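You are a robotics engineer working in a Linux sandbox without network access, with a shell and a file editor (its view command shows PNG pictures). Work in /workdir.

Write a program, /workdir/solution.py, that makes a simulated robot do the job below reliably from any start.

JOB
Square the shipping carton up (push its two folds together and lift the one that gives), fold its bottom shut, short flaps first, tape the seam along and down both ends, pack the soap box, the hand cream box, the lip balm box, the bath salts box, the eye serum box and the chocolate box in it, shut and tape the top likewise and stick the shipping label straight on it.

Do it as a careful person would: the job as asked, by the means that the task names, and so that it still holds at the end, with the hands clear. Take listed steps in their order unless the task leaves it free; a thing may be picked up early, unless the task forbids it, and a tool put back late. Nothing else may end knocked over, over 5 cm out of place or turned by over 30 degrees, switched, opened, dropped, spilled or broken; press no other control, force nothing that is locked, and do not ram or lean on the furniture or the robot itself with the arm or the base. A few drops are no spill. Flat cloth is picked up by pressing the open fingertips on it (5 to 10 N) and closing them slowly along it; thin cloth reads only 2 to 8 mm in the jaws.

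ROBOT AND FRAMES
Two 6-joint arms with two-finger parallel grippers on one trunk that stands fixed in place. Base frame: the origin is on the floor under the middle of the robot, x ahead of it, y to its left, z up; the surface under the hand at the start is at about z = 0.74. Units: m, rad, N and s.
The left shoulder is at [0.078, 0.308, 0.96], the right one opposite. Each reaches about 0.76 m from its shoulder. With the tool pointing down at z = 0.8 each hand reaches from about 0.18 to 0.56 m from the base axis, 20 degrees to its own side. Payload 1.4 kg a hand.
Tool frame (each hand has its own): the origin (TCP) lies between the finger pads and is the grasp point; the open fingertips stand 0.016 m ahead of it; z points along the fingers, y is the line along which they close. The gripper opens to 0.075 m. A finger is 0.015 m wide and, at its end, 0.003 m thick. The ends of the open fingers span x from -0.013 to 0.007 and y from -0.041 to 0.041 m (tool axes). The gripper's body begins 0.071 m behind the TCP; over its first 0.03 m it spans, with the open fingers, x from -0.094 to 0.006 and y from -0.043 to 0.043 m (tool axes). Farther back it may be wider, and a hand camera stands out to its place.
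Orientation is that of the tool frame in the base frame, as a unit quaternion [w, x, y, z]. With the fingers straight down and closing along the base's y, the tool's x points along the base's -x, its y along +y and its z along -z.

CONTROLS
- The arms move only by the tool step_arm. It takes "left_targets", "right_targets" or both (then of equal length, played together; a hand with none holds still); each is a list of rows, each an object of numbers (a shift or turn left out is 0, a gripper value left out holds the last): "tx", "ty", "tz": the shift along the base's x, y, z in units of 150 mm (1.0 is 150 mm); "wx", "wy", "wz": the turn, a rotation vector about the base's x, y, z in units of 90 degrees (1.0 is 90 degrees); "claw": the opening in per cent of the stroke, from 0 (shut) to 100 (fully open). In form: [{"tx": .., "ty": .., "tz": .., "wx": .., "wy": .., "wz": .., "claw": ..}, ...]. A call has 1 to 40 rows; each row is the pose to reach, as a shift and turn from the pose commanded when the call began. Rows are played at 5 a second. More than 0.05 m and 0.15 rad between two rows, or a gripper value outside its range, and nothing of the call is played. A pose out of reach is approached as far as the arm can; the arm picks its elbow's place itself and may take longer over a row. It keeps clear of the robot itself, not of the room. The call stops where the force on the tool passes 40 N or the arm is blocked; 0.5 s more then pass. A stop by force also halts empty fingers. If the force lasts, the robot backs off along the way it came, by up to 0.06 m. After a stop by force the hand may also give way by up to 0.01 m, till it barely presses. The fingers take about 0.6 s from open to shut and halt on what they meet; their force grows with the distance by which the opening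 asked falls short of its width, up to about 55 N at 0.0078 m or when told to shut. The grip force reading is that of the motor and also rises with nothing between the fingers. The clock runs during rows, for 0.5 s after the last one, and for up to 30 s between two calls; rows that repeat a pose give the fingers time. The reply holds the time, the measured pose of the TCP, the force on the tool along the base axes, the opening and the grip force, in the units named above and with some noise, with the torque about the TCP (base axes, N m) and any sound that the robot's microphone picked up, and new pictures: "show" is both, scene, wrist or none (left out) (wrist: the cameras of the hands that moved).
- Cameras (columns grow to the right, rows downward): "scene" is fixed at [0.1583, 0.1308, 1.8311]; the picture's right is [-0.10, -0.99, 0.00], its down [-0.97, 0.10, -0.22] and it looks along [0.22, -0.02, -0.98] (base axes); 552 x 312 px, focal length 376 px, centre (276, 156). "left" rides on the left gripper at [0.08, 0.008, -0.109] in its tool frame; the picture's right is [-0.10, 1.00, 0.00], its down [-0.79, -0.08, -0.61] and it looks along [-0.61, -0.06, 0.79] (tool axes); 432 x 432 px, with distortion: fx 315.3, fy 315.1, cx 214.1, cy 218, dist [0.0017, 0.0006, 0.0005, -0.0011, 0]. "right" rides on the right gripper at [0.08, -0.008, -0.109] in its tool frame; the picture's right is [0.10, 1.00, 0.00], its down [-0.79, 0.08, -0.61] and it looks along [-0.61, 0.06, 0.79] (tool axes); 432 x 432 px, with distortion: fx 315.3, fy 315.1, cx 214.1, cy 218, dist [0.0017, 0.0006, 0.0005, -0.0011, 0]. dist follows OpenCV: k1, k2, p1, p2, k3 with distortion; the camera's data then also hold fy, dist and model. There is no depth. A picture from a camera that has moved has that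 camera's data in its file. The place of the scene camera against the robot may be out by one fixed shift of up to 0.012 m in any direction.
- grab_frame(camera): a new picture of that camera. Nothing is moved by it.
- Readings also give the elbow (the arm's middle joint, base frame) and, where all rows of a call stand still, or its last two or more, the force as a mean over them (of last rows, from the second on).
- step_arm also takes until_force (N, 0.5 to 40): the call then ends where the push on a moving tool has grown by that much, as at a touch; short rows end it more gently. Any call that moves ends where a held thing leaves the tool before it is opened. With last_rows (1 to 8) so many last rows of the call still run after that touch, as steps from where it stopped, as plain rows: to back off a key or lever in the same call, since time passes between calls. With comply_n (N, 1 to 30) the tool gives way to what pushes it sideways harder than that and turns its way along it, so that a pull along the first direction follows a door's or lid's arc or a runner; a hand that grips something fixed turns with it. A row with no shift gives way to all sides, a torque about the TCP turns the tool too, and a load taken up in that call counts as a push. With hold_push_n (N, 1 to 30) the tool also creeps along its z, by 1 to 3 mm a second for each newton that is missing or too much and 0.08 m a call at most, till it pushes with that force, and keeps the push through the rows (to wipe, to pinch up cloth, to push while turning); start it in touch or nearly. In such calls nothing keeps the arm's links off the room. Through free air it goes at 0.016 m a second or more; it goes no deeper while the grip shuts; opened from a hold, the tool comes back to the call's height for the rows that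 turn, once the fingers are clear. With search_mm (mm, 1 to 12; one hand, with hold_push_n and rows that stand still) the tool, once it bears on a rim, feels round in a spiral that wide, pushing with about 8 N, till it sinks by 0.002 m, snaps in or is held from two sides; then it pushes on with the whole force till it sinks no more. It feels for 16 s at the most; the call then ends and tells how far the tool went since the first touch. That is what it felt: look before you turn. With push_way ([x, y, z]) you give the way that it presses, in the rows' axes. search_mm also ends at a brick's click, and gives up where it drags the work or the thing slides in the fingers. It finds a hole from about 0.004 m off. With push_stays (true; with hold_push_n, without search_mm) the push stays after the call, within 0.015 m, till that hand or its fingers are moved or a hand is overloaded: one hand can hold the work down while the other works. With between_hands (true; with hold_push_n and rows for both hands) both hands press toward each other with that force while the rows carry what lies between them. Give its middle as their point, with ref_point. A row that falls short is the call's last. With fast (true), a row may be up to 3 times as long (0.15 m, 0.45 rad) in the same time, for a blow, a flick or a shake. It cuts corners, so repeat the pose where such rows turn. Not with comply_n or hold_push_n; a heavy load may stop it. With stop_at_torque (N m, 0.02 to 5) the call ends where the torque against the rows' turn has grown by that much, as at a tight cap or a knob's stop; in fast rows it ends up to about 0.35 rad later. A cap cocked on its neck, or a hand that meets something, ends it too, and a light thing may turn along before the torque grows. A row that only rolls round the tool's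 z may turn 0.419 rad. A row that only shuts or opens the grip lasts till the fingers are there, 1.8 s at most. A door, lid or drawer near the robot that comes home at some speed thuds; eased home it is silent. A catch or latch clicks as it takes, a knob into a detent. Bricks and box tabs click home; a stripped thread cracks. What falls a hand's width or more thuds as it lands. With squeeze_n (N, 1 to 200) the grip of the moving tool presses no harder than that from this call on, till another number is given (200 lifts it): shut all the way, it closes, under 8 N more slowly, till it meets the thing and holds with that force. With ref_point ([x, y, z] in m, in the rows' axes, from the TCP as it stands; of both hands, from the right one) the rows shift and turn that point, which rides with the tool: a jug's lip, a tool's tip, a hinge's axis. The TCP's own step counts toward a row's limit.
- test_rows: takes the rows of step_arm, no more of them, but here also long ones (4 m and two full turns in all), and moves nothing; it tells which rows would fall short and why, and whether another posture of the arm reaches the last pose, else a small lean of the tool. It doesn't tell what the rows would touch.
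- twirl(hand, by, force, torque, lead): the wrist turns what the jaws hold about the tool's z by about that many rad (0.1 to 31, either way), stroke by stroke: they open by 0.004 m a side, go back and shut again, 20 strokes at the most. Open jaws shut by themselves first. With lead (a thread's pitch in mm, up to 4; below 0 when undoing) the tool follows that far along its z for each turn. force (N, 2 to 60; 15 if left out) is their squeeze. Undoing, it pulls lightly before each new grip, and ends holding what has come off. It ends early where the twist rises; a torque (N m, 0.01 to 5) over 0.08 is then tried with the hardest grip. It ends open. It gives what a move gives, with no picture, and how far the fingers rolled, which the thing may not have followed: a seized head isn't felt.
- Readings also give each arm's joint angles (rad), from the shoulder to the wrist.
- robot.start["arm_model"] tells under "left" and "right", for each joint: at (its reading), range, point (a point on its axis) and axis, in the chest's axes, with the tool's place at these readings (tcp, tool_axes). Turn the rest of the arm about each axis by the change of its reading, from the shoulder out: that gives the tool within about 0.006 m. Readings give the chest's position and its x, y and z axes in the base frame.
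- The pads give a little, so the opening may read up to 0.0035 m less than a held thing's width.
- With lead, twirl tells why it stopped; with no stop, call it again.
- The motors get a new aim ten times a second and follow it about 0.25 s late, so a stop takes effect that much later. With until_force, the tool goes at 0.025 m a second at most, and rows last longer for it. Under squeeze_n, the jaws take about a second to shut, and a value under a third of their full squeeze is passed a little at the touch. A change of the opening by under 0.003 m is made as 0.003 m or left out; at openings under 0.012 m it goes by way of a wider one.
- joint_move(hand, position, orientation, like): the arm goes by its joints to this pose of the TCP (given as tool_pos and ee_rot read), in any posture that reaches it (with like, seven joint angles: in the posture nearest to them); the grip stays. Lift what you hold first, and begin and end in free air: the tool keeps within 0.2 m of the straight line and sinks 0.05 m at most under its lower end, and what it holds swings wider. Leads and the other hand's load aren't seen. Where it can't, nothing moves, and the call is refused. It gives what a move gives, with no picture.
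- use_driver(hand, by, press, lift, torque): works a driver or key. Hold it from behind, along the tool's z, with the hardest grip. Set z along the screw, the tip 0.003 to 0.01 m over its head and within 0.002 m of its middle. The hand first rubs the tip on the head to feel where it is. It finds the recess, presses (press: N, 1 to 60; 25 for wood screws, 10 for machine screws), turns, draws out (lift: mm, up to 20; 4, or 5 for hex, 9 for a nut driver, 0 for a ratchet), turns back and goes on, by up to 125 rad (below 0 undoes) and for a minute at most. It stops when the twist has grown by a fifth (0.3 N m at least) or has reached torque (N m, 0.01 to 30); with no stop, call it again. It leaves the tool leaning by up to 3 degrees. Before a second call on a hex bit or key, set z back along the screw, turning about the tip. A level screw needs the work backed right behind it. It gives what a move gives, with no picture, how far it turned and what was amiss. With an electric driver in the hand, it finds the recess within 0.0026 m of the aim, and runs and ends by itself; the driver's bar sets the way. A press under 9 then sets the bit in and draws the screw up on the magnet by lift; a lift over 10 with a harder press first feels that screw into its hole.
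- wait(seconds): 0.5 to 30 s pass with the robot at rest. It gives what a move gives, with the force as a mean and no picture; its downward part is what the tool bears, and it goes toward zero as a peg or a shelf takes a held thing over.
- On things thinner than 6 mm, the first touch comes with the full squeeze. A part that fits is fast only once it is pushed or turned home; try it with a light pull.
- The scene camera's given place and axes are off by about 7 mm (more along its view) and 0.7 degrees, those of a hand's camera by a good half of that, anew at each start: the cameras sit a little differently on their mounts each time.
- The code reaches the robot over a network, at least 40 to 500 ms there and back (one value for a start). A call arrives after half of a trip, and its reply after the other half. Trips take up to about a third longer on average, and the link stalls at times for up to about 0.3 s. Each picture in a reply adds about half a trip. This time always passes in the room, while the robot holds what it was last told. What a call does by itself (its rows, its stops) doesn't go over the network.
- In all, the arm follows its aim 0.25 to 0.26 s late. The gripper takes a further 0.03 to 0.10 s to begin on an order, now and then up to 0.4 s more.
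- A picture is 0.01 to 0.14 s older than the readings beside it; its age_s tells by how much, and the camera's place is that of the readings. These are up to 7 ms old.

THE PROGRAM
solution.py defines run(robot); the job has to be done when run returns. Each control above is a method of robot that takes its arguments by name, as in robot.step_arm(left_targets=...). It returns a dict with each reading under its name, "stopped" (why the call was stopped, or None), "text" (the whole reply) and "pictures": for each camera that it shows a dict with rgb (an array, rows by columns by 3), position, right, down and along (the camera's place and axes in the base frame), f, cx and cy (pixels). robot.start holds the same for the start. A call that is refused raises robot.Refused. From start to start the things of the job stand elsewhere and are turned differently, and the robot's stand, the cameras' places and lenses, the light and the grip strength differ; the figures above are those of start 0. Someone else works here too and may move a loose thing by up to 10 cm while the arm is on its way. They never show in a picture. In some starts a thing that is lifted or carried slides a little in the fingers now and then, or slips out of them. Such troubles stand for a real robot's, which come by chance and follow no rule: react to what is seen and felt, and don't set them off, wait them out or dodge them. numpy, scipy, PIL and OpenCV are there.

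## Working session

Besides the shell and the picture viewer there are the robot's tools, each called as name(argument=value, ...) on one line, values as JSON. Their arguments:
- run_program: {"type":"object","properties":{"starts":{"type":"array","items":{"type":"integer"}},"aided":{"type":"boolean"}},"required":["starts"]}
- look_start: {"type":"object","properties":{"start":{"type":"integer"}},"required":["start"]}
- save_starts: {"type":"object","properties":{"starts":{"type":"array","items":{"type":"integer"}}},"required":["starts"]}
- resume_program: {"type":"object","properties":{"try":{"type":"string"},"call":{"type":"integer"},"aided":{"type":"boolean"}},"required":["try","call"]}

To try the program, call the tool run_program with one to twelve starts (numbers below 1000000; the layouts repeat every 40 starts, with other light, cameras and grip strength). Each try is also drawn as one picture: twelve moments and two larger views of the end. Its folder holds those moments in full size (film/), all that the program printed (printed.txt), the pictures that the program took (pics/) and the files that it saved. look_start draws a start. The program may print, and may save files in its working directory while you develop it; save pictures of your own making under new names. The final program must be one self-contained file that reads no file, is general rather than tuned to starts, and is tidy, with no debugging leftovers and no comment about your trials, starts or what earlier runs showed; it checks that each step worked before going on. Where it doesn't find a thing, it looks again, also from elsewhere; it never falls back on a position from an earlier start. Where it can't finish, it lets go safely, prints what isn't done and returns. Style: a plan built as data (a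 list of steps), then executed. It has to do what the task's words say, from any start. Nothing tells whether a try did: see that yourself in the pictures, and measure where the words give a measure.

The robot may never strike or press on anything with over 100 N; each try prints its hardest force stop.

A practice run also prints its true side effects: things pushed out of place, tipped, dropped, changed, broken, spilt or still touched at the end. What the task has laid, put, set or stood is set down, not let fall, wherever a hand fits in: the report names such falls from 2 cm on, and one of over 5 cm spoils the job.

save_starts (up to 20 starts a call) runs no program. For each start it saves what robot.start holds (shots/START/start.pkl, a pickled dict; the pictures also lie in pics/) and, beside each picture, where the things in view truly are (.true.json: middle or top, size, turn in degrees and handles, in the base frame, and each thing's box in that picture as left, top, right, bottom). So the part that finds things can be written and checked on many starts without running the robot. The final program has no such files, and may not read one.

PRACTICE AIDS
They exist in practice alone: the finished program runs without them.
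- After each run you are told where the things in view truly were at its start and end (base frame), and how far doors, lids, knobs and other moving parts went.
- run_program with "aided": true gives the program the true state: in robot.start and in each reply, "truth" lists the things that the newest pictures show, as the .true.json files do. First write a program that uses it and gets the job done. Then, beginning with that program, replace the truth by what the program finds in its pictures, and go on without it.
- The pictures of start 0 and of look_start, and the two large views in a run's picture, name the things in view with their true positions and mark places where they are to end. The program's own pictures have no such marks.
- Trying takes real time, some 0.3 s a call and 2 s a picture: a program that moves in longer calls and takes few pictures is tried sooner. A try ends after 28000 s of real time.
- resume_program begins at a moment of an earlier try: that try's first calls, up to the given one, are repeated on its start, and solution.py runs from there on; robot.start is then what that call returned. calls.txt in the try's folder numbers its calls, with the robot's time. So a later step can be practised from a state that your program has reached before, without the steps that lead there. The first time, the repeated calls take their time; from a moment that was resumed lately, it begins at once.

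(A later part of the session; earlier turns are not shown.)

```bash
cd /workdir; wc -l src/*.py; cat src/y_plan.py
```

```text
   101 src/a_base.py
   304 src/b_rig.py
   245 src/c_vision.py
   167 src/d_things.py
   170 src/e_job.py
   337 src/f_fold.py
   291 src/g_tape.py
    63 src/h_turn.py
   273 src/i_pack.py
   125 src/j_label.py
   103 src/y_plan.py
   105 src/z_dev.py
  2284 total
# ---------------------------------------------------------------- the plan

# After a failure the plan is taken up again so many steps back; a step that finds its work done does nothing.
Step = namedtuple("Step", "name action check arguments back", defaults=(None, (), 0))
TRIES = 5


def sealing(face):
    return [
        Step(f"fold the short {face} flaps", fold_short_flaps),
        Step(f"fold the long {face} flaps", fold_long_flaps, long_flaps_folded),
        Step("set the carton right", present_bare_end),
        Step(f"tape the {face} from one end", tape_end, back=1),
        Step("turn the carton round", present_bare_end),
        Step(f"tape the {face} from the other end", tape_end, back=1),
        Step(f"lay the gun down and inspect the {face} tape", park_gun, is_taped, back=4),
    ]


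PLAN = [
    Step("calibrate the arms", calibrate),
    Step("find the things", take_stock),
    Step("clear the spot to work at", clear_spot),
    Step("bring the flat carton within easy reach", shift_flat),
    Step("square the carton up", square_up, is_square, back=1),
    Step("stand it bottom up", stand_up, ready_to_fold),
    *sealing("bottom"),
    Step("turn the carton over", turn_over, is_top_up),
    Step("spread the short top flaps", spread_short_flaps, short_flaps_spread),
    *(Step(f"pack the {box.name}", pack, is_packed, (box,)) for box in BOXES),
    *sealing("top"),
    Step("put the tape gun back", restore_gun, gun_is_back),
    Step("take the label", take_label, holds_label),
    Step("lay the label on the carton", lay_label),
    Step("press the label down", press_label, is_labelled),
    Step("take the hands away", stand_clear),
]


def withdraw(job):
    """Draw the hands back and up out of whatever they were doing, and find the carton anew."""
    rig, stages, rests = job.rig, [{}, {}], {}
    rig.wait(1)
    for hand in HANDS:
        p, R = rig.pose(hand)
        if isinstance(job.held.get(hand), Grasp) and rig.opening(hand) < 0.012:
            del job.held[hand]
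        start, height, grasp = aim(p, R, ref=ZERO), job.hinge + 0.11, job.held.get(hand)
        if grasp is None:
            start, rests[hand] = backed(start, 0.04, min(rig.opening(hand) + 0.012, STROKE)), rig.home(hand)
        elif hand == "right" and isinstance(grasp, Grasp):
            start, rests[hand] = grasp.aim(p, R @ grasp.axes.T, grasp.at), gun_ready(job)
            height = max(1.03, height + p[2] - (p + R @ grasp.axes.T @ (ROLLER - grasp.at))[2])
        stages[0][hand], stages[1][hand] = start, start.shifted(max(height - start.position[2], 0) * UP)
    rig.move(*stages, step=0.02, may_stop=True)
    rig.swing(**rests)
    if job.carton and job.free_hands:
        look_at_carton(job)


def let_go(job):
    """Lay down what the hands hold, and take them away."""
    if isinstance(job.held.get("right"), Grasp):
        park_gun(job)
    if "left" in job.held:
        put_aside(job, min(BOXES, key=lambda box: abs(box.width - job.rig.opening("left"))))
    stand_clear(job)


def attempt(job, step):
    """Do a step and check it.  Returns whether it worked."""
    try:
        step.action(job, *step.arguments)
        if step.check is None or step.check(job, *step.arguments):
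            return True
        print(f"{step.name}: that did not work")
    except (Trouble, job.rig.robot.Refused) as trouble:
        print(f"{step.name}: {trouble}")
    return False


def execute(job, number=0):
    """Work through the plan.  Returns the steps that are not done."""
    failures = Counter()
    while number < len(PLAN) and failures[number] < TRIES:
        job.failures = failures[number]
        if attempt(job, PLAN[number]):
            number += 1
        else:
            failures[number] += 1
            attempt(job, Step("withdraw", withdraw))
            number -= PLAN[number].back * (failures[number] < TRIES)
    return PLAN[number:]


def run(robot):
    job = Job(robot)
    left_over = execute(job)
    if left_over:
        attempt(job, Step("let go", let_go))
        print("Not done: " + "; ".join(step.name for step in left_over))
    else:
        print("Done.")
```

```bash
cd /workdir; cat src/e_job.py
```

```text
# ---------------------------------------------------------------- looking over the bench

# Camera places and wrist rolls that together tell an arm's errors apart; y is for the left arm.
CALIBRATION_VIEWS = [((0.30, 0.28, 1.08), 35), ((0.46, 0.35, 1.10), 100), ((0.45, 0.35, 1.03), -100),
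                     ((0.24, 0.43, 1.08), -100), ((0.20, 0.21, 1.21), -100)]
# What to look at, how far behind it the camera stands, and the wrist's roll: together these show an arm's side of the table.
SURVEY = [(0.42, 0.38, 0.17, 0), (0.26, 0.36, 0.06, 0), (0.57, 0.36, 0.22, 0), (0.4, 0.21, 0.15, 0),
          (0.25, 0.52, 0.02, 90), (0.36, 0.54, 0.15, 0), (0.26, 0.21, 0.05, 0), (0.55, 0.54, 0.22, 0)]
BOX_REGION, GUN_REGION = (0.15, 0.78, -0.1, 0.68), (0.12, 0.72, -0.68, 0.05)


class Job:
    """The robot, and what is known of the things."""

    def __init__(self, robot):
        self.rig = Rig(robot)
        self.flat = self.carton = self.label = self.gun = self.gun_home = self.parking = self.spot = self.bench = None
        self.boxes, self.shapes, self.held = {}, {}, {}
        self.guesses = []
        self.bare = set()
        self.failures = 0

    @property
    def hinge(self):
        return self.carton.hinge if self.carton else HINGE_BOTTOM_UP

    @property
    def free_hands(self):
        return [hand for hand in HANDS if hand not in self.held]


class Grasp(namedtuple("Grasp", "axes at level")):
    """The tool's axes and TCP in a thing's own axes, and the height of their origin when it lies on the table."""

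    def aim(self, point, axes, ref=ZERO, force=ZERO, weight=GUN_WEIGHT):
        """The thing has these axes, and its point ref stands at this point and pushes with this force."""
        target = aim(point, axes @ self.axes, force, self.axes.T @ (ref - self.at))
        return target._replace(wrench=target.wrench + weight * np.r_[UP, np.cross(axes @ (GUN_MIDDLE - self.at), UP)])

    def slid(self, aside, deeper, pivot):
        axes = self.axes @ Ry(pivot)
        return self._replace(axes=axes, at=self.at + axes @ V(aside, 0, deeper))

    def lying(self, place, up=0, weight=0):
        return self.aim(place(*self.at) + (self.level + up) * UP, place.axes, self.at, weight=weight)


def look(rig, **gazes):
    """A picture from each hand, given its camera's place, what to look at, and the wrist's roll."""
    rig.swing(**{hand: rig.arms[hand].gaze(*gaze) for hand, gaze in gazes.items()})
    return [rig.view(hand) for hand in gazes]


def slippage(job, hand, grasp, solid, view, image):
    """See how a thing that was taken with this grasp sits in the hand now.  Returns how far it has slid and pivoted, if it shows."""
    p, R = job.rig.pose(hand)

    def solids(x):
        slid = grasp.slid(*x)
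        return (solid[None] - slid.at) @ slid.axes @ R.T + p

    seeds = list(itertools.product((0, -0.02, 0.02), [0], (0, -20, 20)))
    fit = locate([view], [image], solids, seeds, (0.005, 0.003, 4), (0.01, 0.005, 8), gap=4, slack=3)
    if not found(fit, 35):
        return None
    job.held[hand] = grasp.slid(*fit.x)
    return np.abs(fit.x)


def mirrored(hand, point):
    return V(point[0], SIDE[hand] * point[1], point[2])


def around(place, reach):
    return place.x - reach, place.x + reach, place.y - reach, place.y + reach


def look_for_flat(job):
    rig = job.rig
    rig.swing(**{hand: rig.home(hand) for hand in HANDS})
    views = [rig.view(hand) for hand in HANDS]
    for y in (0.1, -0.15, None):
        fit = find_flat(views)
        if found(fit, 30, 0.12):
            job.flat = Place(fit.x[0], fit.x[1], wrap(fit.x[2], 180))
            return views
        if y is not None:
            views = look(rig, **{hand: (mirrored(hand, (0.28, 0.25, 1.15)), V(0.42, y, TABLE)) for hand in HANDS})
    raise Trouble("the flat carton is not to be seen")


def look_at_flat(job):
    def sees_flat():
        target = job.flat(z=TABLE)
        fit = find_flat(look(job.rig, **{hand: (target + mirrored(hand, (-0.16, 0.2, 0.38)), target, -60) for hand in HANDS}))
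        if found(fit, 120, 0.7):
            job.flat = Place(*fit.x[:2], wrap(fit.x[2], 180))
            return True
        return False

    if not (sees_flat() or look_for_flat(job) and sees_flat()):
        raise Trouble("the carton does not lie flat")


def calibrate(job):
    views = look_for_flat(job)
    for stations in zip(CALIBRATION_VIEWS, CALIBRATION_VIEWS[::-1]):
        views += look(job.rig, **{hand: (mirrored(hand, eye), job.flat(z=TABLE), roll)
                                  for hand, (eye, roll) in zip(HANDS, stations)})
    fit = fit_arms(views, job.flat)
    if not found(fit, 500, 0.85):
        raise Trouble("the views of the flat carton do not agree")
    job.flat = Place(*fit.x[:3])


def survey(job, hands):
    """Ever more views of the table from each of these hands."""
    views = {hand: [] for hand in hands}
    for x, y, back, roll in SURVEY:
        gazes = {hand: (mirrored(hand, (x - back, y, TABLE + 0.41)), mirrored(hand, (x, y, TABLE)), roll) for hand in hands}
        for hand, view in zip(hands, look(job.rig, **gazes)):
            views[hand].append(view)
        yield views


def take_stock(job):
    """Find the boxes, the tape gun and the label, and choose where to work."""
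    for views in itertools.islice(survey(job, HANDS), 2, None):
        boxes = {box.name: find_box(views["left"], box, BOX_REGION) for box in BOXES}
        gun, label = find_gun(views["right"], GUN_REGION), find_label(views["right"], GUN_REGION)
        if all(found(fit, 40) for fit in (*boxes.values(), gun, label)):
            break
    else:
        raise Trouble("not all the things are to be seen")
    job.boxes = {name: Place(*fit.x[:2], wrap(fit.x[2], 180)) for name, fit in boxes.items()}
    job.gun, job.label = Place(*gun.x), Place(*label.x)
    xs, ys, _, _ = np.transpose(list(job.boxes.values()))
    job.bench = max(xs.min(), 0.31), xs.max(), max(ys.max(), min(ys.mean() + 0.17, 0.5))
    nearest = min(place.y for place in job.boxes.values() if place.x < 0.55)
    job.spot = Place(0.412, np.clip(max(nearest - 0.245, job.gun.y + 0.29), 0.035, 0.095), 15)


def expect_flaps(job, flaps):
    """At the next look each flap may lean as flaps tells, or still about as it does."""
    leans = [[new, mix(was, new, 0.25)][:1 + (abs(new - was) > 20)] for was, new in zip(job.carton.flaps, flaps)]
    job.guesses = [job.carton._replace(flaps=guess) for guess in itertools.product(*leans)]


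def sees_carton(job, views, far=False):
    """Find the carton in these views, in the likeliest of the states that it may be in."""
    fits = [(find_carton(views, guess, far), guess) for guess in job.guesses or [job.carton]]
    fit, guess = max(fits, key=lambda pair: pair[0].share + 0.05 * (pair is fits[0]))
    if not found(fit, 60 * min(len(views), 2), 0.7):
        return False
    job.carton = guess._replace(place=Place(*fit.x[:2], wrap(fit.x[2], 180)), skew=fit.x[3], flaps=tuple(fit.x[4:]))
    job.guesses = []
    return True


def look_at_carton(job):
    """Find the carton anew, with the cameras of the hands that are free."""
    likeliest, views = (job.guesses or [job.carton])[0], []
    target = likeliest.place(z=likeliest.hinge - 0.04)
    for back, aside, height, roll in ((0.17, 0.21, 0.33, -60), (0.1, 0.26, 0.27, -35), (0.2, 0.28, 0.38, -50)):
        views += look(job.rig, **{hand: (target + mirrored(hand, (-back, aside, height)), target, roll) for hand in job.free_hands})
        if len(views) > 1 and (sees_carton(job, views) or sees_carton(job, views, far=True)):
            return views
    raise Trouble("the carton does not stand as it should")
```

```bash
cd /workdir; cat src/a_base.py src/b_rig.py
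```

```text
"""Make up a shipping carton, pack it, tape it and label it, with two arms.

The arms' readings are off by some degrees, so the program first calibrates each arm
against the flat carton and then plans in true coordinates.  The joints are springs of
known stiffness: a force is exerted by commanding a pose beyond the one to stand at.
Things are found by fitting their known shapes to the hand cameras' pictures.

Lengths are in metres, forces in newtons, joint angles in radians, all other angles in degrees.
"""
import itertools
import math
from collections import Counter, namedtuple

import cv2
import numpy as np
from scipy.optimize import least_squares
from scipy.spatial.transform import Rotation

HANDS = ("left", "right")
SIDE = {"left": 1, "right": -1}
TABLE = 0.74


class Trouble(Exception):
    """A step did not go as it should."""


# ---------------------------------------------------------------- geometry

def V(*values):
    return np.array(values, float)


def unit(v):
    return v / (np.linalg.norm(v) + 1e-12)


def cosd(angle):
    return math.cos(math.radians(angle))


def sind(angle):
    return math.sin(math.radians(angle))


def wrap(angle, period=360):
    return (angle + period / 2) % period - period / 2


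def mix(a, b, share):
    return a + (b - a) * share


def ramp(x, zero, one):
    return np.clip((x - zero) / (one - zero), 0, 1)


def rotation(vector):
    return cv2.Rodrigues(np.array(vector, float))[0]


def rotation_vector(R):
    return Rotation.from_matrix(R).as_rotvec()


def Rx(angle):
    return rotation((math.radians(angle), 0, 0))


def Ry(angle):
    return rotation((0, math.radians(angle), 0))


def Rz(angle):
    return rotation((0, 0, math.radians(angle)))


ZERO, UP = V(0, 0, 0), V(0, 0, 1)
DOWN = Ry(180)


class Place(namedtuple("Place", "x y yaw raised", defaults=[0.0])):
    """Where a thing stands; called with a point in the thing's own axes, it gives that point."""

    def __call__(self, x=0.0, y=0.0, z=0.0):
        return self.carry(V(x, y, z))

    @property
    def axes(self):
        return Rz(self.yaw)

    def carry(self, points):
        return points @ self.axes.T + V(self.x, self.y, self.raised)

    def towards(self, other, share):
        return Place(*mix(V(*self), V(*other), share))

    def distance(self, other):
        return math.hypot(self.x - other.x, self.y - other.y)


# ---------------------------------------------------------------- the arms

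SHOULDER_OUT, UPPER_ARM, FOREARM, ELBOW_ZERO = 0.02, 0.264, 0.2523, -0.240
WRIST, TOOL_AHEAD, TOOL_ASIDE = 0.074, 0.1664, 0.044
LOWEST = V(-2.571, -1.524, 0.5, -1.524, 0.047, -2.047)
HIGHEST = V(3.007, 2.047, 3.042, 1.524, 3.095, 2.047)
STIFFNESS = V(80, 80, 80, 10, 10, 10)
TIP = V(0, 0, 0.016)
STROKE = 0.075
CAMERA_EDGE = np.array([(0.1, y, z) for y in (-0.02, 0.02) for z in (-0.1, -0.135)])
HOME = V(0.55, -0.55, 1.85, 1.5, 1.57, 0)
AHEAD = V(0, 0.15, 1.8, 1.19, 1.57, 0)
# How far the joint zeros, the base (shift, turn) and the camera (shift, turn) may be off.
ERROR_SPREAD = np.repeat([0.014, 0.05, 0.015, 0.006, 0.005, 0.006], 3)


class Aim(namedtuple("Aim", "position R ref wrench claw")):
    """A pose of the TCP, the tool point that matters, the wrench to exert, and the opening."""

    @property
    def point(self):
        return self.position + self.R @ self.ref

    def shifted(self, by):
        return self._replace(position=self.position + by)

    def towards(self, other, share):
        R = rotation(rotation_vector(other.R @ self.R.T) * share) @ self.R
        point = mix(self.position + self.R @ other.ref, other.point, share)
        return other._replace(position=point - R @ other.ref, R=R, wrench=mix(self.wrench, other.wrench, share))


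def aim(point, R, force=ZERO, ref=TIP, claw=None):
    """The tool point ref stands at this point and pushes with this force."""
    return Aim(point - R @ ref, R, ref, np.r_[force, np.cross(R @ ref, force)], claw)


def clear_of_shelf(target):
    """The same aim, pitched back as far as the camera needs to miss the shelf that carries the arms."""
    point, R = target.point, target.R
    for _ in range(40):
        corners = point + (CAMERA_EDGE - target.ref) @ R.T
        if not ((corners[:, 0] < 0.19) & (corners[:, 2] < 0.905)).any():
            break
        R = Ry(1) @ R
    return target._replace(position=point - R @ target.ref, R=R)


class Arm:
    """One arm's geometry, and how far its readings are off."""

    def __init__(self, name):
        self.name, self.side = name, SIDE[name]
        self.base = V(0.06, 0.3 * self.side, 0.9602)
        self.error = np.zeros(len(ERROR_SPREAD))
        self.camera = V(0.08, 0.008 * self.side, -0.109)
        self.sight = unit(V(-0.33, 0, 0.94))
        self.shade = None

    def chain(self, q):
        """The pose that these readings claim, and each joint's axis with a point on it."""
        heading, bend, roll = -self.side * q[0], self.side * (q[4] - math.pi / 2), -self.side * q[5]
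        out = V(math.cos(heading), math.sin(heading), 0)
        across = V(-out[1], out[0], 0)

        def link(angle):
            return math.sin(angle) * out + math.cos(angle) * UP

        shoulder = self.base + SHOULDER_OUT * out
        elbow = shoulder + UPPER_ARM * link(q[1])
        wrist = elbow + FOREARM * link(q[1] + q[2] + ELBOW_ZERO)
        pitch = q[1] + q[2] + q[3]
        hand = wrist + WRIST * link(pitch)
        x0 = link(pitch + math.pi / 2)
        z = math.cos(bend) * link(pitch) + math.sin(bend) * across
        y0 = math.cos(bend) * across - math.sin(bend) * link(pitch)
        x, y = math.cos(roll) * x0 + math.sin(roll) * y0, math.cos(roll) * y0 - math.sin(roll) * x0
        axes = [-self.side * UP, across, across, across, -self.side * x0, -self.side * z]
        points = [self.base, shoulder, elbow, wrist, hand, hand]
        return hand + TOOL_AHEAD * z + TOOL_ASIDE * x, np.array([x, y, z]).T, np.array(axes), np.array(points)

    def jacobian(self, q, ref=ZERO):
        p, R, axes, points = self.chain(q + self.error[:6])
        return np.vstack([np.cross(axes, p + R @ ref - points).T, axes.T])

    def pose(self, q, error=None):
        """Where the tool truly is at these readings."""
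        error = self.error if error is None else error
        p, R = self.chain(q + error[:6])[:2]
        turn = rotation(error[9:12])
        return self.base + error[6:9] + turn @ (p - self.base), turn @ R

    def joints(self, p, R):
        """The readings at which the tool truly has this pose, whatever the joints' limits."""
        turn = rotation(self.error[9:12]).T
        R = turn @ R
        x, z = R[:, 0], R[:, 2]
        hand = turn @ (p - self.base - self.error[6:9]) - TOOL_AHEAD * z - TOOL_ASIDE * x
        heading = math.atan2(hand[1], hand[0])
        out = V(math.cos(heading), math.sin(heading), 0)
        bend = math.asin(np.clip(z @ V(-out[1], out[0], 0), -1, 1))
        pitch = (math.atan2(z @ out, z[2]) + 1.14) % (2 * math.pi) - 1.14
        x0 = math.cos(pitch) * out - math.sin(pitch) * UP
        roll = math.atan2(x @ np.cross(z, x0), x @ x0)
        r, h = hand @ out - SHOULDER_OUT - WRIST * math.sin(pitch), hand[2] - WRIST * math.cos(pitch)
        elbow = math.acos(np.clip((r * r + h * h - UPPER_ARM ** 2 - FOREARM ** 2) / (2 * UPPER_ARM * FOREARM), -1, 1))
        q1 = math.atan2(r, h) - math.atan2(FOREARM * math.sin(elbow), UPPER_ARM + FOREARM * math.cos(elbow))
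        q2 = elbow - ELBOW_ZERO
        return V(-self.side * heading, q1, q2, pitch - q1 - q2, math.pi / 2 + self.side * bend,
                 -self.side * roll) - self.error[:6]

    def margin(self, target):
        """How far the joints are from their limits at this aim."""
        q = self.joints(target.position, target.R)
        return min((q - LOWEST).min(), (HIGHEST - q).min())

    def solve(self, target):
        """Readings to stand at and to command.  Where a joint or the room runs out, the tool's lean gives way."""
        target = clear_of_shelf(target)
        q = self.joints(target.position, target.R)
        spring = self.jacobian(np.clip(q, LOWEST, HIGHEST)).T @ target.wrench / STIFFNESS
        low, high = np.maximum(LOWEST, LOWEST - spring), np.minimum(HIGHEST, HIGHEST - spring)
        if ((q < low) | (q > high)).any():
            weights = V(1, 1, 1, 0.025, 0.025, 0.025)

            def misses(at):
                p, R = self.pose(at)
                return weights * np.r_[p + R @ target.ref - target.point, rotation_vector(R @ target.R.T)]

            q = least_squares(misses, np.clip(q, low + 0.001, high - 0.001), bounds=(low, high), ftol=1e-5, max_nfev=30,
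                              jac=lambda at: weights[:, None] * self.jacobian(at, target.ref)).x
        return q, q + spring

    def gaze(self, eye, target, roll=0):
        """An aim with the camera near eye, the target in its clear view, and the wrist so rolled."""
        def misses(q):
            p, R = self.pose(q)
            camera = p + R @ self.camera
            return np.r_[camera - eye, unit(target - camera) - R @ self.sight, 0.05 * (q[5] - math.radians(roll))]

        first = V(-self.side * math.atan2(*(target - self.base)[1::-1]), 0, 1.6, 1.2, 1.57, math.radians(roll))
        q = least_squares(misses, np.clip(first, LOWEST + 0.01, HIGHEST - 0.01), bounds=(LOWEST, HIGHEST), ftol=1e-4).x
        return aim(*self.pose(q), ref=ZERO, claw=STROKE)


class Rig:
    """The robot, moved in true coordinates."""

    def __init__(self, robot):
        self.robot, self.reading = robot, dict(robot.start)
        self.arms = {hand: Arm(hand) for hand in HANDS}
        self.aims, self.commanded = {}, {}
        self.heard, self.adrift = "", False
        for hand in HANDS:
            self.forget(hand)

    def take(self, reply):
        self.reading.update(reply)
        self.heard += " ".join(line for line in reply["text"].split("\n") if "heard" in line)
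        return reply

    def read_pose(self, hand):
        w, x, y, z = self.reading[hand + "_ee_rot"]
        return V(*self.reading[hand + "_tool_pos"]), Rotation.from_quat([x, y, z, w]).as_matrix()

    def q(self, hand):
        return np.delete(self.reading[hand + "_joint angles"], 2)

    def pose(self, hand):
        return self.arms[hand].pose(self.q(hand))

    def point(self, hand, ref=TIP):
        p, R = self.pose(hand)
        return p + R @ ref

    def opening(self, hand):
        return self.reading[hand + "_opening"]

    def forget(self, hand):
        """Take the hand to be commanded to where it is, as it is after a stop."""
        self.commanded[hand] = self.read_pose(hand)
        self.aims[hand] = aim(*self.pose(hand), ref=ZERO)

    def resume(self):
        """After a stop the commands are known only roughly: give them anew, once the hands are in free air."""
        for hand in HANDS:
            p, R = self.commanded[hand]
            x, y, z, w = Rotation.from_matrix(R).as_quat().tolist()
            self.take(self.robot.joint_move(hand=hand, position=p.tolist(), orientation=[w, x, y, z],
                                            like=list(self.reading[hand + "_joint angles"])))
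        self.adrift = False

    def play(self, paths, **options):
        """Play one aim a row for each hand.  Returns why the robot stopped, if it did."""
        poses = {hand: [self.commanded[hand] + (self.aims[hand],)] for hand in paths}
        for targets in zip(*paths.values()):
            new = {hand: self.arms[hand].chain(self.arms[hand].solve(target)[1])[:2] + (target,)
                   for hand, target in zip(paths, targets)}
            legs = {hand: (poses[hand][-1], new[hand][0] - poses[hand][-1][0],
                           rotation_vector(new[hand][1] @ poses[hand][-1][1].T)) for hand in paths}
            count = max(max(1, math.ceil(np.linalg.norm(shift) / 0.048), math.ceil(np.linalg.norm(turn) / 0.145))
                        for _, shift, turn in legs.values())
            for hand, ((p, R, _), shift, turn) in legs.items():
                poses[hand] += [(p + shift * k / count, rotation(turn * k / count) @ R, new[hand][2])
                                for k in range(1, count + 1)]
        for first, last in calls([sum(np.linalg.norm(pose[2].wrench) for pose in row) for row in zip(*poses.values())]):
            rows = {hand + "_targets": [self.row(hand, *pose) for pose in poses[hand][first:last + 1]] for hand in paths}
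            reply = self.take(self.robot.step_arm(**rows, **options))
            if reply["stopped"] or "out of reach" in reply["text"]:
                self.adrift = True
                for hand in HANDS:
                    self.forget(hand)
                return reply["stopped"] or "out of reach"
            for hand in paths:
                p, R, target = poses[hand][last]
                self.commanded[hand], self.aims[hand] = (p, R), target._replace(claw=None)
        return None

    def row(self, hand, p, R, target):
        p0, R0 = self.commanded[hand]
        values = np.r_[(p - p0) / 0.15, rotation_vector(R @ R0.T) / (math.pi / 2)]
        row = dict(zip(("tx", "ty", "tz", "wx", "wy", "wz"), map(float, values)))
        if target.claw is not None:
            row["claw"] = float(np.clip(100 * target.claw / STROKE, 0, 100))
        return row

    def move(self, *stages, step=0.012, may_stop=False, **options):
        """Take the hands in straight lines through stages: dicts of an aim for each hand.

        A stage may set its own "step" (metres a row) and "hold" (rows to stay there).
        """
        hands = [hand for hand in HANDS if any(hand in stage for stage in stages)]
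        now, paths = dict(self.aims), {hand: [] for hand in hands}
        for stage in stages:
            goal = {hand: stage.get(hand, now[hand]) for hand in hands}
            count = max(rows_between(now[hand], goal[hand], stage.get("step", step)) for hand in hands)
            for hand in hands:
                paths[hand] += [now[hand].towards(goal[hand], k / count) for k in range(1, count + 1)]
                paths[hand] += [goal[hand]] * stage.get("hold", 0)
            now.update(goal)
        stopped = self.play(paths, **options)
        if stopped and not may_stop:
            raise Trouble(f"the move was stopped: {stopped}")
        return stopped

    def go(self, hand, *targets, **options):
        return self.move(*({hand: target} for target in targets), **options)

    def swing(self, **goals):
        """Take the hands through free air by turning their joints evenly."""
        ends = {hand: [self.arms[hand].solve(target)[0] for target in (self.aims[hand], goal)]
                for hand, goal in goals.items()}
        count = max(1 + int(np.abs(last - first).max() / 0.09) for first, last in ends.values())
        paths = {}
        for hand, goal in goals.items():
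            paths[hand] = []
            for share in np.arange(1, count) / count:
                p, R = self.arms[hand].pose(mix(*ends[hand], share))
                paths[hand].append(self.aims[hand].towards(goal, share)._replace(position=p, R=R))
            paths[hand].append(goal)
        stopped = self.play(paths)
        if stopped:
            raise Trouble(f"the move was stopped: {stopped}")
        if self.adrift:
            self.resume()

    def grip(self, hand, opening, **options):
        self.move({hand: self.aims[hand]._replace(claw=opening), "hold": 2}, **options)

    def settle(self, **targets):
        """Correct the commands by what the hands trail, so that they stand at these aims, unless something holds them off."""
        for _ in range(2):
            misses = {hand: target.point - self.point(hand, target.ref) for hand, target in targets.items()}
            if 0.0015 < max(map(np.linalg.norm, misses.values())) < 0.01:
                self.move({hand: self.aims[hand].shifted(miss) for hand, miss in misses.items()})

    def wait(self, seconds):
        self.take(self.robot.wait(seconds=seconds))

    def home(self, hand):
        return aim(*self.arms[hand].pose(HOME), ref=ZERO, claw=STROKE)

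    def view(self, hand):
        picture = self.take(self.robot.grab_frame(camera=hand))["pictures"][hand]
        return View(picture, self.arms[hand], self.q(hand), self.read_pose(hand))


def calls(loads):
    """First and last row of each call.  A call that ends under a heavy load counts as blocked, so cut at light ones."""
    first = 1
    while first < len(loads):
        last = len(loads) - 1
        if last - first >= 40:
            last = min(range(first + 39, first + 9, -1), key=lambda row: max(loads[row], 8))
        yield first, last
        first = last + 1


def rows_between(a, b, step):
    way = np.linalg.norm(b.point - a.position - a.R @ b.ref)
    turn = np.linalg.norm(rotation_vector(b.R @ a.R.T))
    return max(1, math.ceil(way / step), math.ceil(turn / 0.12), math.ceil(np.linalg.norm((b.wrench - a.wrench)[:3]) / 4))
```

```bash
cd /workdir; cat src/g_tape.py
```

```text
# ---------------------------------------------------------------- the tape gun

# The gun can be picked up where it lies only in the first grasp, and can tape only in the second.
FORWARD = Grasp(Ry(-10) @ DOWN, V(-0.072, -0.018, 0), GUN_LEVEL)
REVERSED = Grasp(Ry(-10) @ Rz(180) @ DOWN, V(-0.06, -0.018, 0), GUN_LEVEL)
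GRIP_GIVE = 0.0008
WRIST_OVER_BUTT = disc(-0.132, -0.018, 0.075, 0)


def gun_axes(yaw, pitch):
    """The gun stands on edge and points along the seam, up by pitch."""
    return Rz(yaw) @ Rx(pitch) @ np.array([(0, 1, 0), (0, 0, -1), (-1, 0, 0)]).T


def gun_ready(job):
    return job.held["right"].aim(V(0.46, job.carton.place.y - 0.27, 0.95), gun_axes(10, -85), ROLLER)


def holds_gun(rig):
    return 0.016 < rig.opening("right") < 0.028


def gun_room(job, place, grasp):
    """How well the gun at this place can be taken with this grasp: 1 is amply, below 0 not at all."""
    walls, parts = block((-0.08, -0.115, 0), (0.08, 0.115, 0)), [place.carry(part) for part in (GUN_ROLL, GUN_NOSE, GUN_HANDLE)]
    xs = np.vstack(parts)[:, 0]
    rooms = [(xs.min() - 0.255) / 0.05, (0.605 - xs.max()) / 0.04, job.rig.arms["right"].margin(grasp.lying(place)) / 0.2]
    if min(rooms) > 0:
        rooms += [gap(part, job.label.carry(FEEDER)) / 0.025 for part in parts]
        rooms += [gap(part, carton.carry(walls)) / room for part in parts + [place.carry(WRIST_OVER_BUTT)]
                  for carton, room in ((job.spot, 0.04), (job.carton.place, 0.025))]
    return min(*rooms, 1)


def parking_place(job):
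    """Where the gun can lie so that both grasps reach it, clear of the label and the carton."""
    def merit(place):
        return (min(gun_room(job, place, REVERSED), job.rig.arms["right"].margin(FORWARD.lying(place)) / 0.3)
                - place.distance(job.gun))

    best = Place(0.43, job.gun.y - 0.02, -50)
    for steps, counts in (((0.02, 0.02, 10), (5, 8, 4)), ((0.007, 0.007, 4), (2, 2, 2))):
        best = max((Place(*(best[:3] + V(*steps) * k)) for k in itertools.product(*(range(-n, n + 1) for n in counts))), key=merit)
    return best


def look_at_gun(job):
    """Find the gun anew: where it was last, or else anywhere on its side of the table."""
    def sees_gun(views):
        fit = find_gun(views, GUN_REGION)
        if found(fit, 50):
            job.gun = Place(*fit.x[:2], wrap(fit.x[2]))
            return True
        return False

    for _ in range(3):
        old, views = job.gun, []
        target = old(-0.035, 0, GUN_LEVEL)
        if not (any(sees_gun(views := views + look(job.rig, right=(target + V(*eye), target)))
                    for eye in ((-0.15, 0, 0.3), (-0.2, -0.08, 0.36)))
                or any(sees_gun(views["right"]) for views in survey(job, ["right"]))):
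            break
        if job.gun.distance(old) < 0.04:
            return
    raise Trouble("the tape gun is not to be seen")


def pick_gun(job, grasp):
    rig, target = job.rig, grasp.lying(job.gun)
    rig.swing(right=backed(target, 0.13, 0.06))
    rig.move({"right": backed(target, 0.04), "step": 0.025}, {"right": target})
    rig.settle(right=target)
    rig.grip("right", 0)
    if not holds_gun(rig):
        rig.grip("right", 0.06)
        raise Trouble("the gun's handle is not between the fingers")
    job.held["right"], job.gun_home = grasp, job.gun_home or job.gun
    rig.go("right", *(grasp.lying(job.gun, up, GUN_WEIGHT) for up in (0.005, 0.04)))


def lay_gun(job, place):
    rig, grasp = job.rig, job.held["right"]
    rig.move({"right": grasp.lying(place, 0.03, GUN_WEIGHT), "step": 0.025},
             {"right": grasp.lying(place, 0.002, GUN_WEIGHT)}, {"right": grasp.lying(place)}, step=0.006)
    if not holds_gun(rig):
        raise Trouble("the gun slipped out")
    rig.grip("right", 0.06)
    job.gun = place
    del job.held["right"]
    rig.go("right", backed(grasp.lying(place), 0.13), step=0.025)


def move_gun(job, place):
    """Carry the lying gun over to this place."""
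    margin = job.rig.arms["right"].margin
    grasp = max((FORWARD, REVERSED), key=lambda grasp: min(0, *(margin(grasp.lying(at)) for at in (job.gun, place))))
    pick_gun(job, grasp)
    job.rig.go("right", *(grasp.lying(at, 0.1, GUN_WEIGHT) for at in (job.gun, place)), step=0.02)
    lay_gun(job, place)


def lift_gun(job):
    """Take the gun in the grasp for taping; it has to be laid the right way round for that."""
    job.rig.swing(left=job.rig.home("left"))
    look_at_gun(job)
    if gun_room(job, job.gun, REVERSED) < 0:
        job.parking = parking_place(job)
        move_gun(job, job.parking)
        look_at_gun(job)
    job.parking = job.gun
    pick_gun(job, REVERSED)
    job.rig.go("right", REVERSED.lying(job.gun, 0.26, GUN_WEIGHT), step=0.025)
    job.rig.swing(right=gun_ready(job))


def take_gun(job):
    """Have the gun well seated in the hand: one that has pivoted in the fingers is laid down and taken anew."""
    rig = job.rig
    for _ in range(3):
        fresh = "right" not in job.held
        if fresh:
            lift_gun(job)
        handle = rig.point("right", ZERO)
        view, = look(rig, left=(handle + V(-0.13, 0.32, 0.07), handle, -90))
        if not holds_gun(rig):
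            raise Trouble("the gun slipped out")
        slip = slippage(job, "right", REVERSED, GUN_HANDLE - GUN_LEVEL * UP, view, view.showing(GUN_BLUE))
        if fresh if slip is None else (slip < (0.015, 0.012, 8)).all():
            return
        park_gun(job)
    raise Trouble("the gun does not stay put in the fingers")


def park_gun(job):
    if "right" in job.held:
        job.rig.swing(right=gun_ready(job), left=job.rig.home("left"))
        job.rig.swing(right=job.held["right"].lying(job.parking, 0.26, GUN_WEIGHT))
        lay_gun(job, job.parking)


def gun_is_back(job):
    look_at_gun(job)
    return job.gun.distance(job.gun_home) < 0.02 and abs(wrap(job.gun.yaw - job.gun_home.yaw)) < 12


def restore_gun(job):
    if not gun_is_back(job):
        move_gun(job, job.gun_home)


# ---------------------------------------------------------------- taping

def tape_end(job):
    """Lay a strip up the right end and along the seam, while the left fingers hold flaps and carton down.

    Tape takes only near the seam's middle line and under a firm roller; it is heard as it comes off the roll.
    """
    if "right" not in job.bare:
        return
    take_gun(job)
    rig, place, top = job.rig, job.carton.place, job.hinge + CARD_THICKNESS
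    wall, aside = -HALF_LENGTH - CARD_THICKNESS - ROLLER_RADIUS, 0

    def roller(y, z, pitch, along=0, down=0, **extra):
        point, force = place(aside, y + along * GRIP_GIVE, top + z), place.axes @ V(0, along, -down)
        return {"right": job.held["right"].aim(point, gun_axes(place.yaw, pitch), ROLLER, force), **extra}

    def fingers(y, z, force=0, **extra):
        R = slant("left", place.yaw, 0, 35, -90)
        return {"left": aim(place(0, y, top + z), R, place.axes @ V(0, -force / 6, -force), claw=0.048), **extra}

    def heard(sound, *stages):
        rig.heard = ""
        rig.move(*stages)
        return sound in rig.heard

    rig.swing(**fingers(0.08, 0.075), **roller(wall - 0.05, 0.0, -55))
    rig.move(fingers(0.05, 0.05), fingers(0.05, 0.002, 12), fingers(0.05, 0.002, 24, step=0.02),
             roller(wall - 0.025, -0.058, -40, step=0.02))
    for force, further in ((7, 0), (7.5, 0.009), (7.5, -0.018), (9, 0.009), (10, None)):
        if heard("rip", roller(wall - 0.003, -0.056, -40), roller(wall, -0.055, -40, force),
                 roller(wall, -0.036, -40, force, step=0.008)) or further is None:
            break
        lag = (place(aside) - rig.point("right", rig.aims["right"].ref)) @ place.axes[:, 0]
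        aside += lag if abs(lag) > 0.005 and not aside else further
        rig.move(roller(wall - 0.015, -0.04, -40), roller(wall - 0.015, -0.058, -40))
    rig.move(roller(wall, -0.008, -40, force, step=0.008), roller(wall, 0, -44, 1))
    aside /= 2
    rig.move(roller(wall, 0.024, -75), roller(-0.122, 0.033, -104))
    for force, further in ((10.5, 0.008), (12, -0.016), (12, 0.008), (13, None)):
        if heard("rip", roller(-0.093, 0.028, -104, hold=1), roller(-0.09, 0.012, -104), roller(-0.088, 0.012, -104, 1, force),
                 roller(-0.045, 0.012, -102, 2, force)) or further is None:
            break
        rig.move(roller(-0.045, 0.012, -102), roller(-0.05, 0.028, -104))
        aside += further
    if rig.point("right", rig.aims["right"].ref)[2] < top:
        rig.move(roller(wall - 0.03, -0.02, -90), step=0.03)
        raise Trouble("the roller did not get over the edge")
    expect_flaps(job, (90,) * 4)
    rig.move(fingers(0.06, 0.002), fingers(0.12, 0.01, step=0.03), fingers(0.29, 0.06, step=0.03))
    ends = [roller(0.085, 0.012, -102, 2, force, step=0.015), roller(0.1, 0.015, -95), roller(0.137, 0.014, -80, step=0.015)]
    for stages in (ends, [roller(0.139, -0.008, -75)], [roller(0.139, -0.018, -70)], [roller(0.139, -0.028, -65)]):
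        if heard("snap", *stages):
            break
    rig.move(roller(0.148, 0.06, -85), roller(-0.1, 0.08, -90), step=0.03)
    rig.swing(right=gun_ready(job))
    look_at_carton(job)
    if min(job.carton.flaps[2:]) < 80:
        raise Trouble("the tape does not hold the flaps shut")
    job.bare.remove("right")


def tape_shows(job, views, points):
    """For each point on the seam's line, how much deeper the colour is there than on the card beside it."""
    def colour(view, across):
        return np.mean([view.sample(view.masked(view.saturation), job.carton.place.carry(points + V(x, 0, 0)))
                        for x in (-across, across)], 0)

    return np.fmax.reduce([colour(view, 0.011) / colour(view, 0.05) for view in views])


def is_taped(job):
    """Look at both ends, and note those that lack tape down the wall or on their half of the seam."""
    views, job.bare = {hand: [] for hand in HANDS}, set(HANDS)
    for x, y, z in ((-0.04, 0.29, 0.2), (0.04, 0.27, 0.26), (-0.08, 0.3, 0.14)):
        place = job.carton.place
        gazes = {hand: (place(x, SIDE[hand] * y, job.hinge + z), place(0, SIDE[hand] * 0.06, job.hinge - 0.02), -60) for hand in HANDS}
        for hand, view in zip(HANDS, look(job.rig, **gazes)):
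            views[hand].append(view)
        every = views["left"] + views["right"]
        if not sees_carton(job, every):
            continue
        for end in HANDS:
            wall = np.array([(0, SIDE[end] * (HALF_LENGTH + CARD_THICKNESS), job.hinge - z) for z in (0.014, 0.024, 0.034)])
            seam = np.array([(0, SIDE[end] * y, job.hinge + CARD_THICKNESS) for y in np.arange(0, 0.1, 0.015)])
            if np.r_[tape_shows(job, views[end], wall), tape_shows(job, every, seam)].min() > 1.25:
                job.bare.discard(end)
        if not job.bare:
            return True
    return False


def squeeze_and_slide(job, first, last, half):
    """Slide the carton from first to last between the left fingertip and the gun's butt, each half from its middle."""
    squeeze, friction = (6, 2) if job.hinge == HINGE_BOTTOM_UP else (10, 3.5)

    def pose(share, out=0, force=0, drag=0, up=0, **extra):
        place, ahead, z = first.towards(last, share), first.towards(last, share + 0.1), job.hinge - 0.025 + up
        left, right = (drag * unit(ahead(0, side * half) - place(0, side * half)) - side * force * place.axes[:, 1]
                       for side in (1, -1))
        R = slant("left", place.yaw * (0.6 if place.yaw > 0 else 0.3), 18, 48, 45)
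        axes = Ry(-10 - 0.2 * place.yaw) @ Rz(0.25 * place.yaw - 90) @ Ry(-20)
        butt = place(0, -half - out - 0.006 * abs(sind(place.yaw)), z)
        return {"left": aim(place(0, half + out + 0.003, z), R, left, claw=0),
                "right": job.held["right"].aim(butt, axes, BUTT, right), **extra}

    job.rig.swing(**pose(0, 0.055, up=0.07))
    job.rig.move(pose(0, 0.03, step=0.02), pose(0, step=0.012), pose(0, 0, squeeze),
                 *(pose(k / 6, 0, squeeze, friction, step=0.015) for k in range(1, 7)),
                 pose(1), pose(1, 0.025), pose(1, 0.035, up=0.07), step=0.035)
    job.rig.swing(right=gun_ready(job))


def present_bare_end(job):
    """Bring the carton to the spot with an end that lacks tape to the right; it is squeezed lengthwise and across by turns.

    The soft arms fall short, so each squeeze aims beyond the spot by what the last one missed.
    """
    beyond, onward = job.spot, job.spot._replace(yaw=48)
    for count in range(7):
        place, due = job.carton.place, "right" not in job.bare
        x, y, yaw, _ = np.subtract(place, job.spot)
        if not job.bare or not due and -0.018 - 0.002 * count < x < 0.035 and abs(y) < 0.03 and -8 - count < yaw < 11:
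            return
        take_gun(job)
        lengthwise = -62 - 3 * min(count, 4) < place.yaw < (32 if due else 60)
        goal = (onward if due else beyond) if lengthwise else onward._replace(yaw=onward.yaw - 102)
        job.guesses = [job.carton._replace(place=goal), job.carton]
        if lengthwise:
            squeeze_and_slide(job, place, goal, HALF_LENGTH + CARD_THICKNESS)
        else:
            squeeze_and_slide(job, place._replace(yaw=wrap(place.yaw - 90, 180)), onward, HALF_WIDTH + CARD_THICKNESS)
        look_at_carton(job)
        if not lengthwise and place.yaw > 0 > job.carton.place.yaw:
            job.bare = {other for end, other in zip(HANDS, HANDS[::-1]) if end in job.bare}
        if lengthwise and not due:
            most = V(0.025, 0.025, 10, 0)
            beyond = Place(*(job.spot + np.clip(np.subtract(beyond, job.carton.place), -most, most)))
    raise Trouble("the carton does not come to the spot")
```

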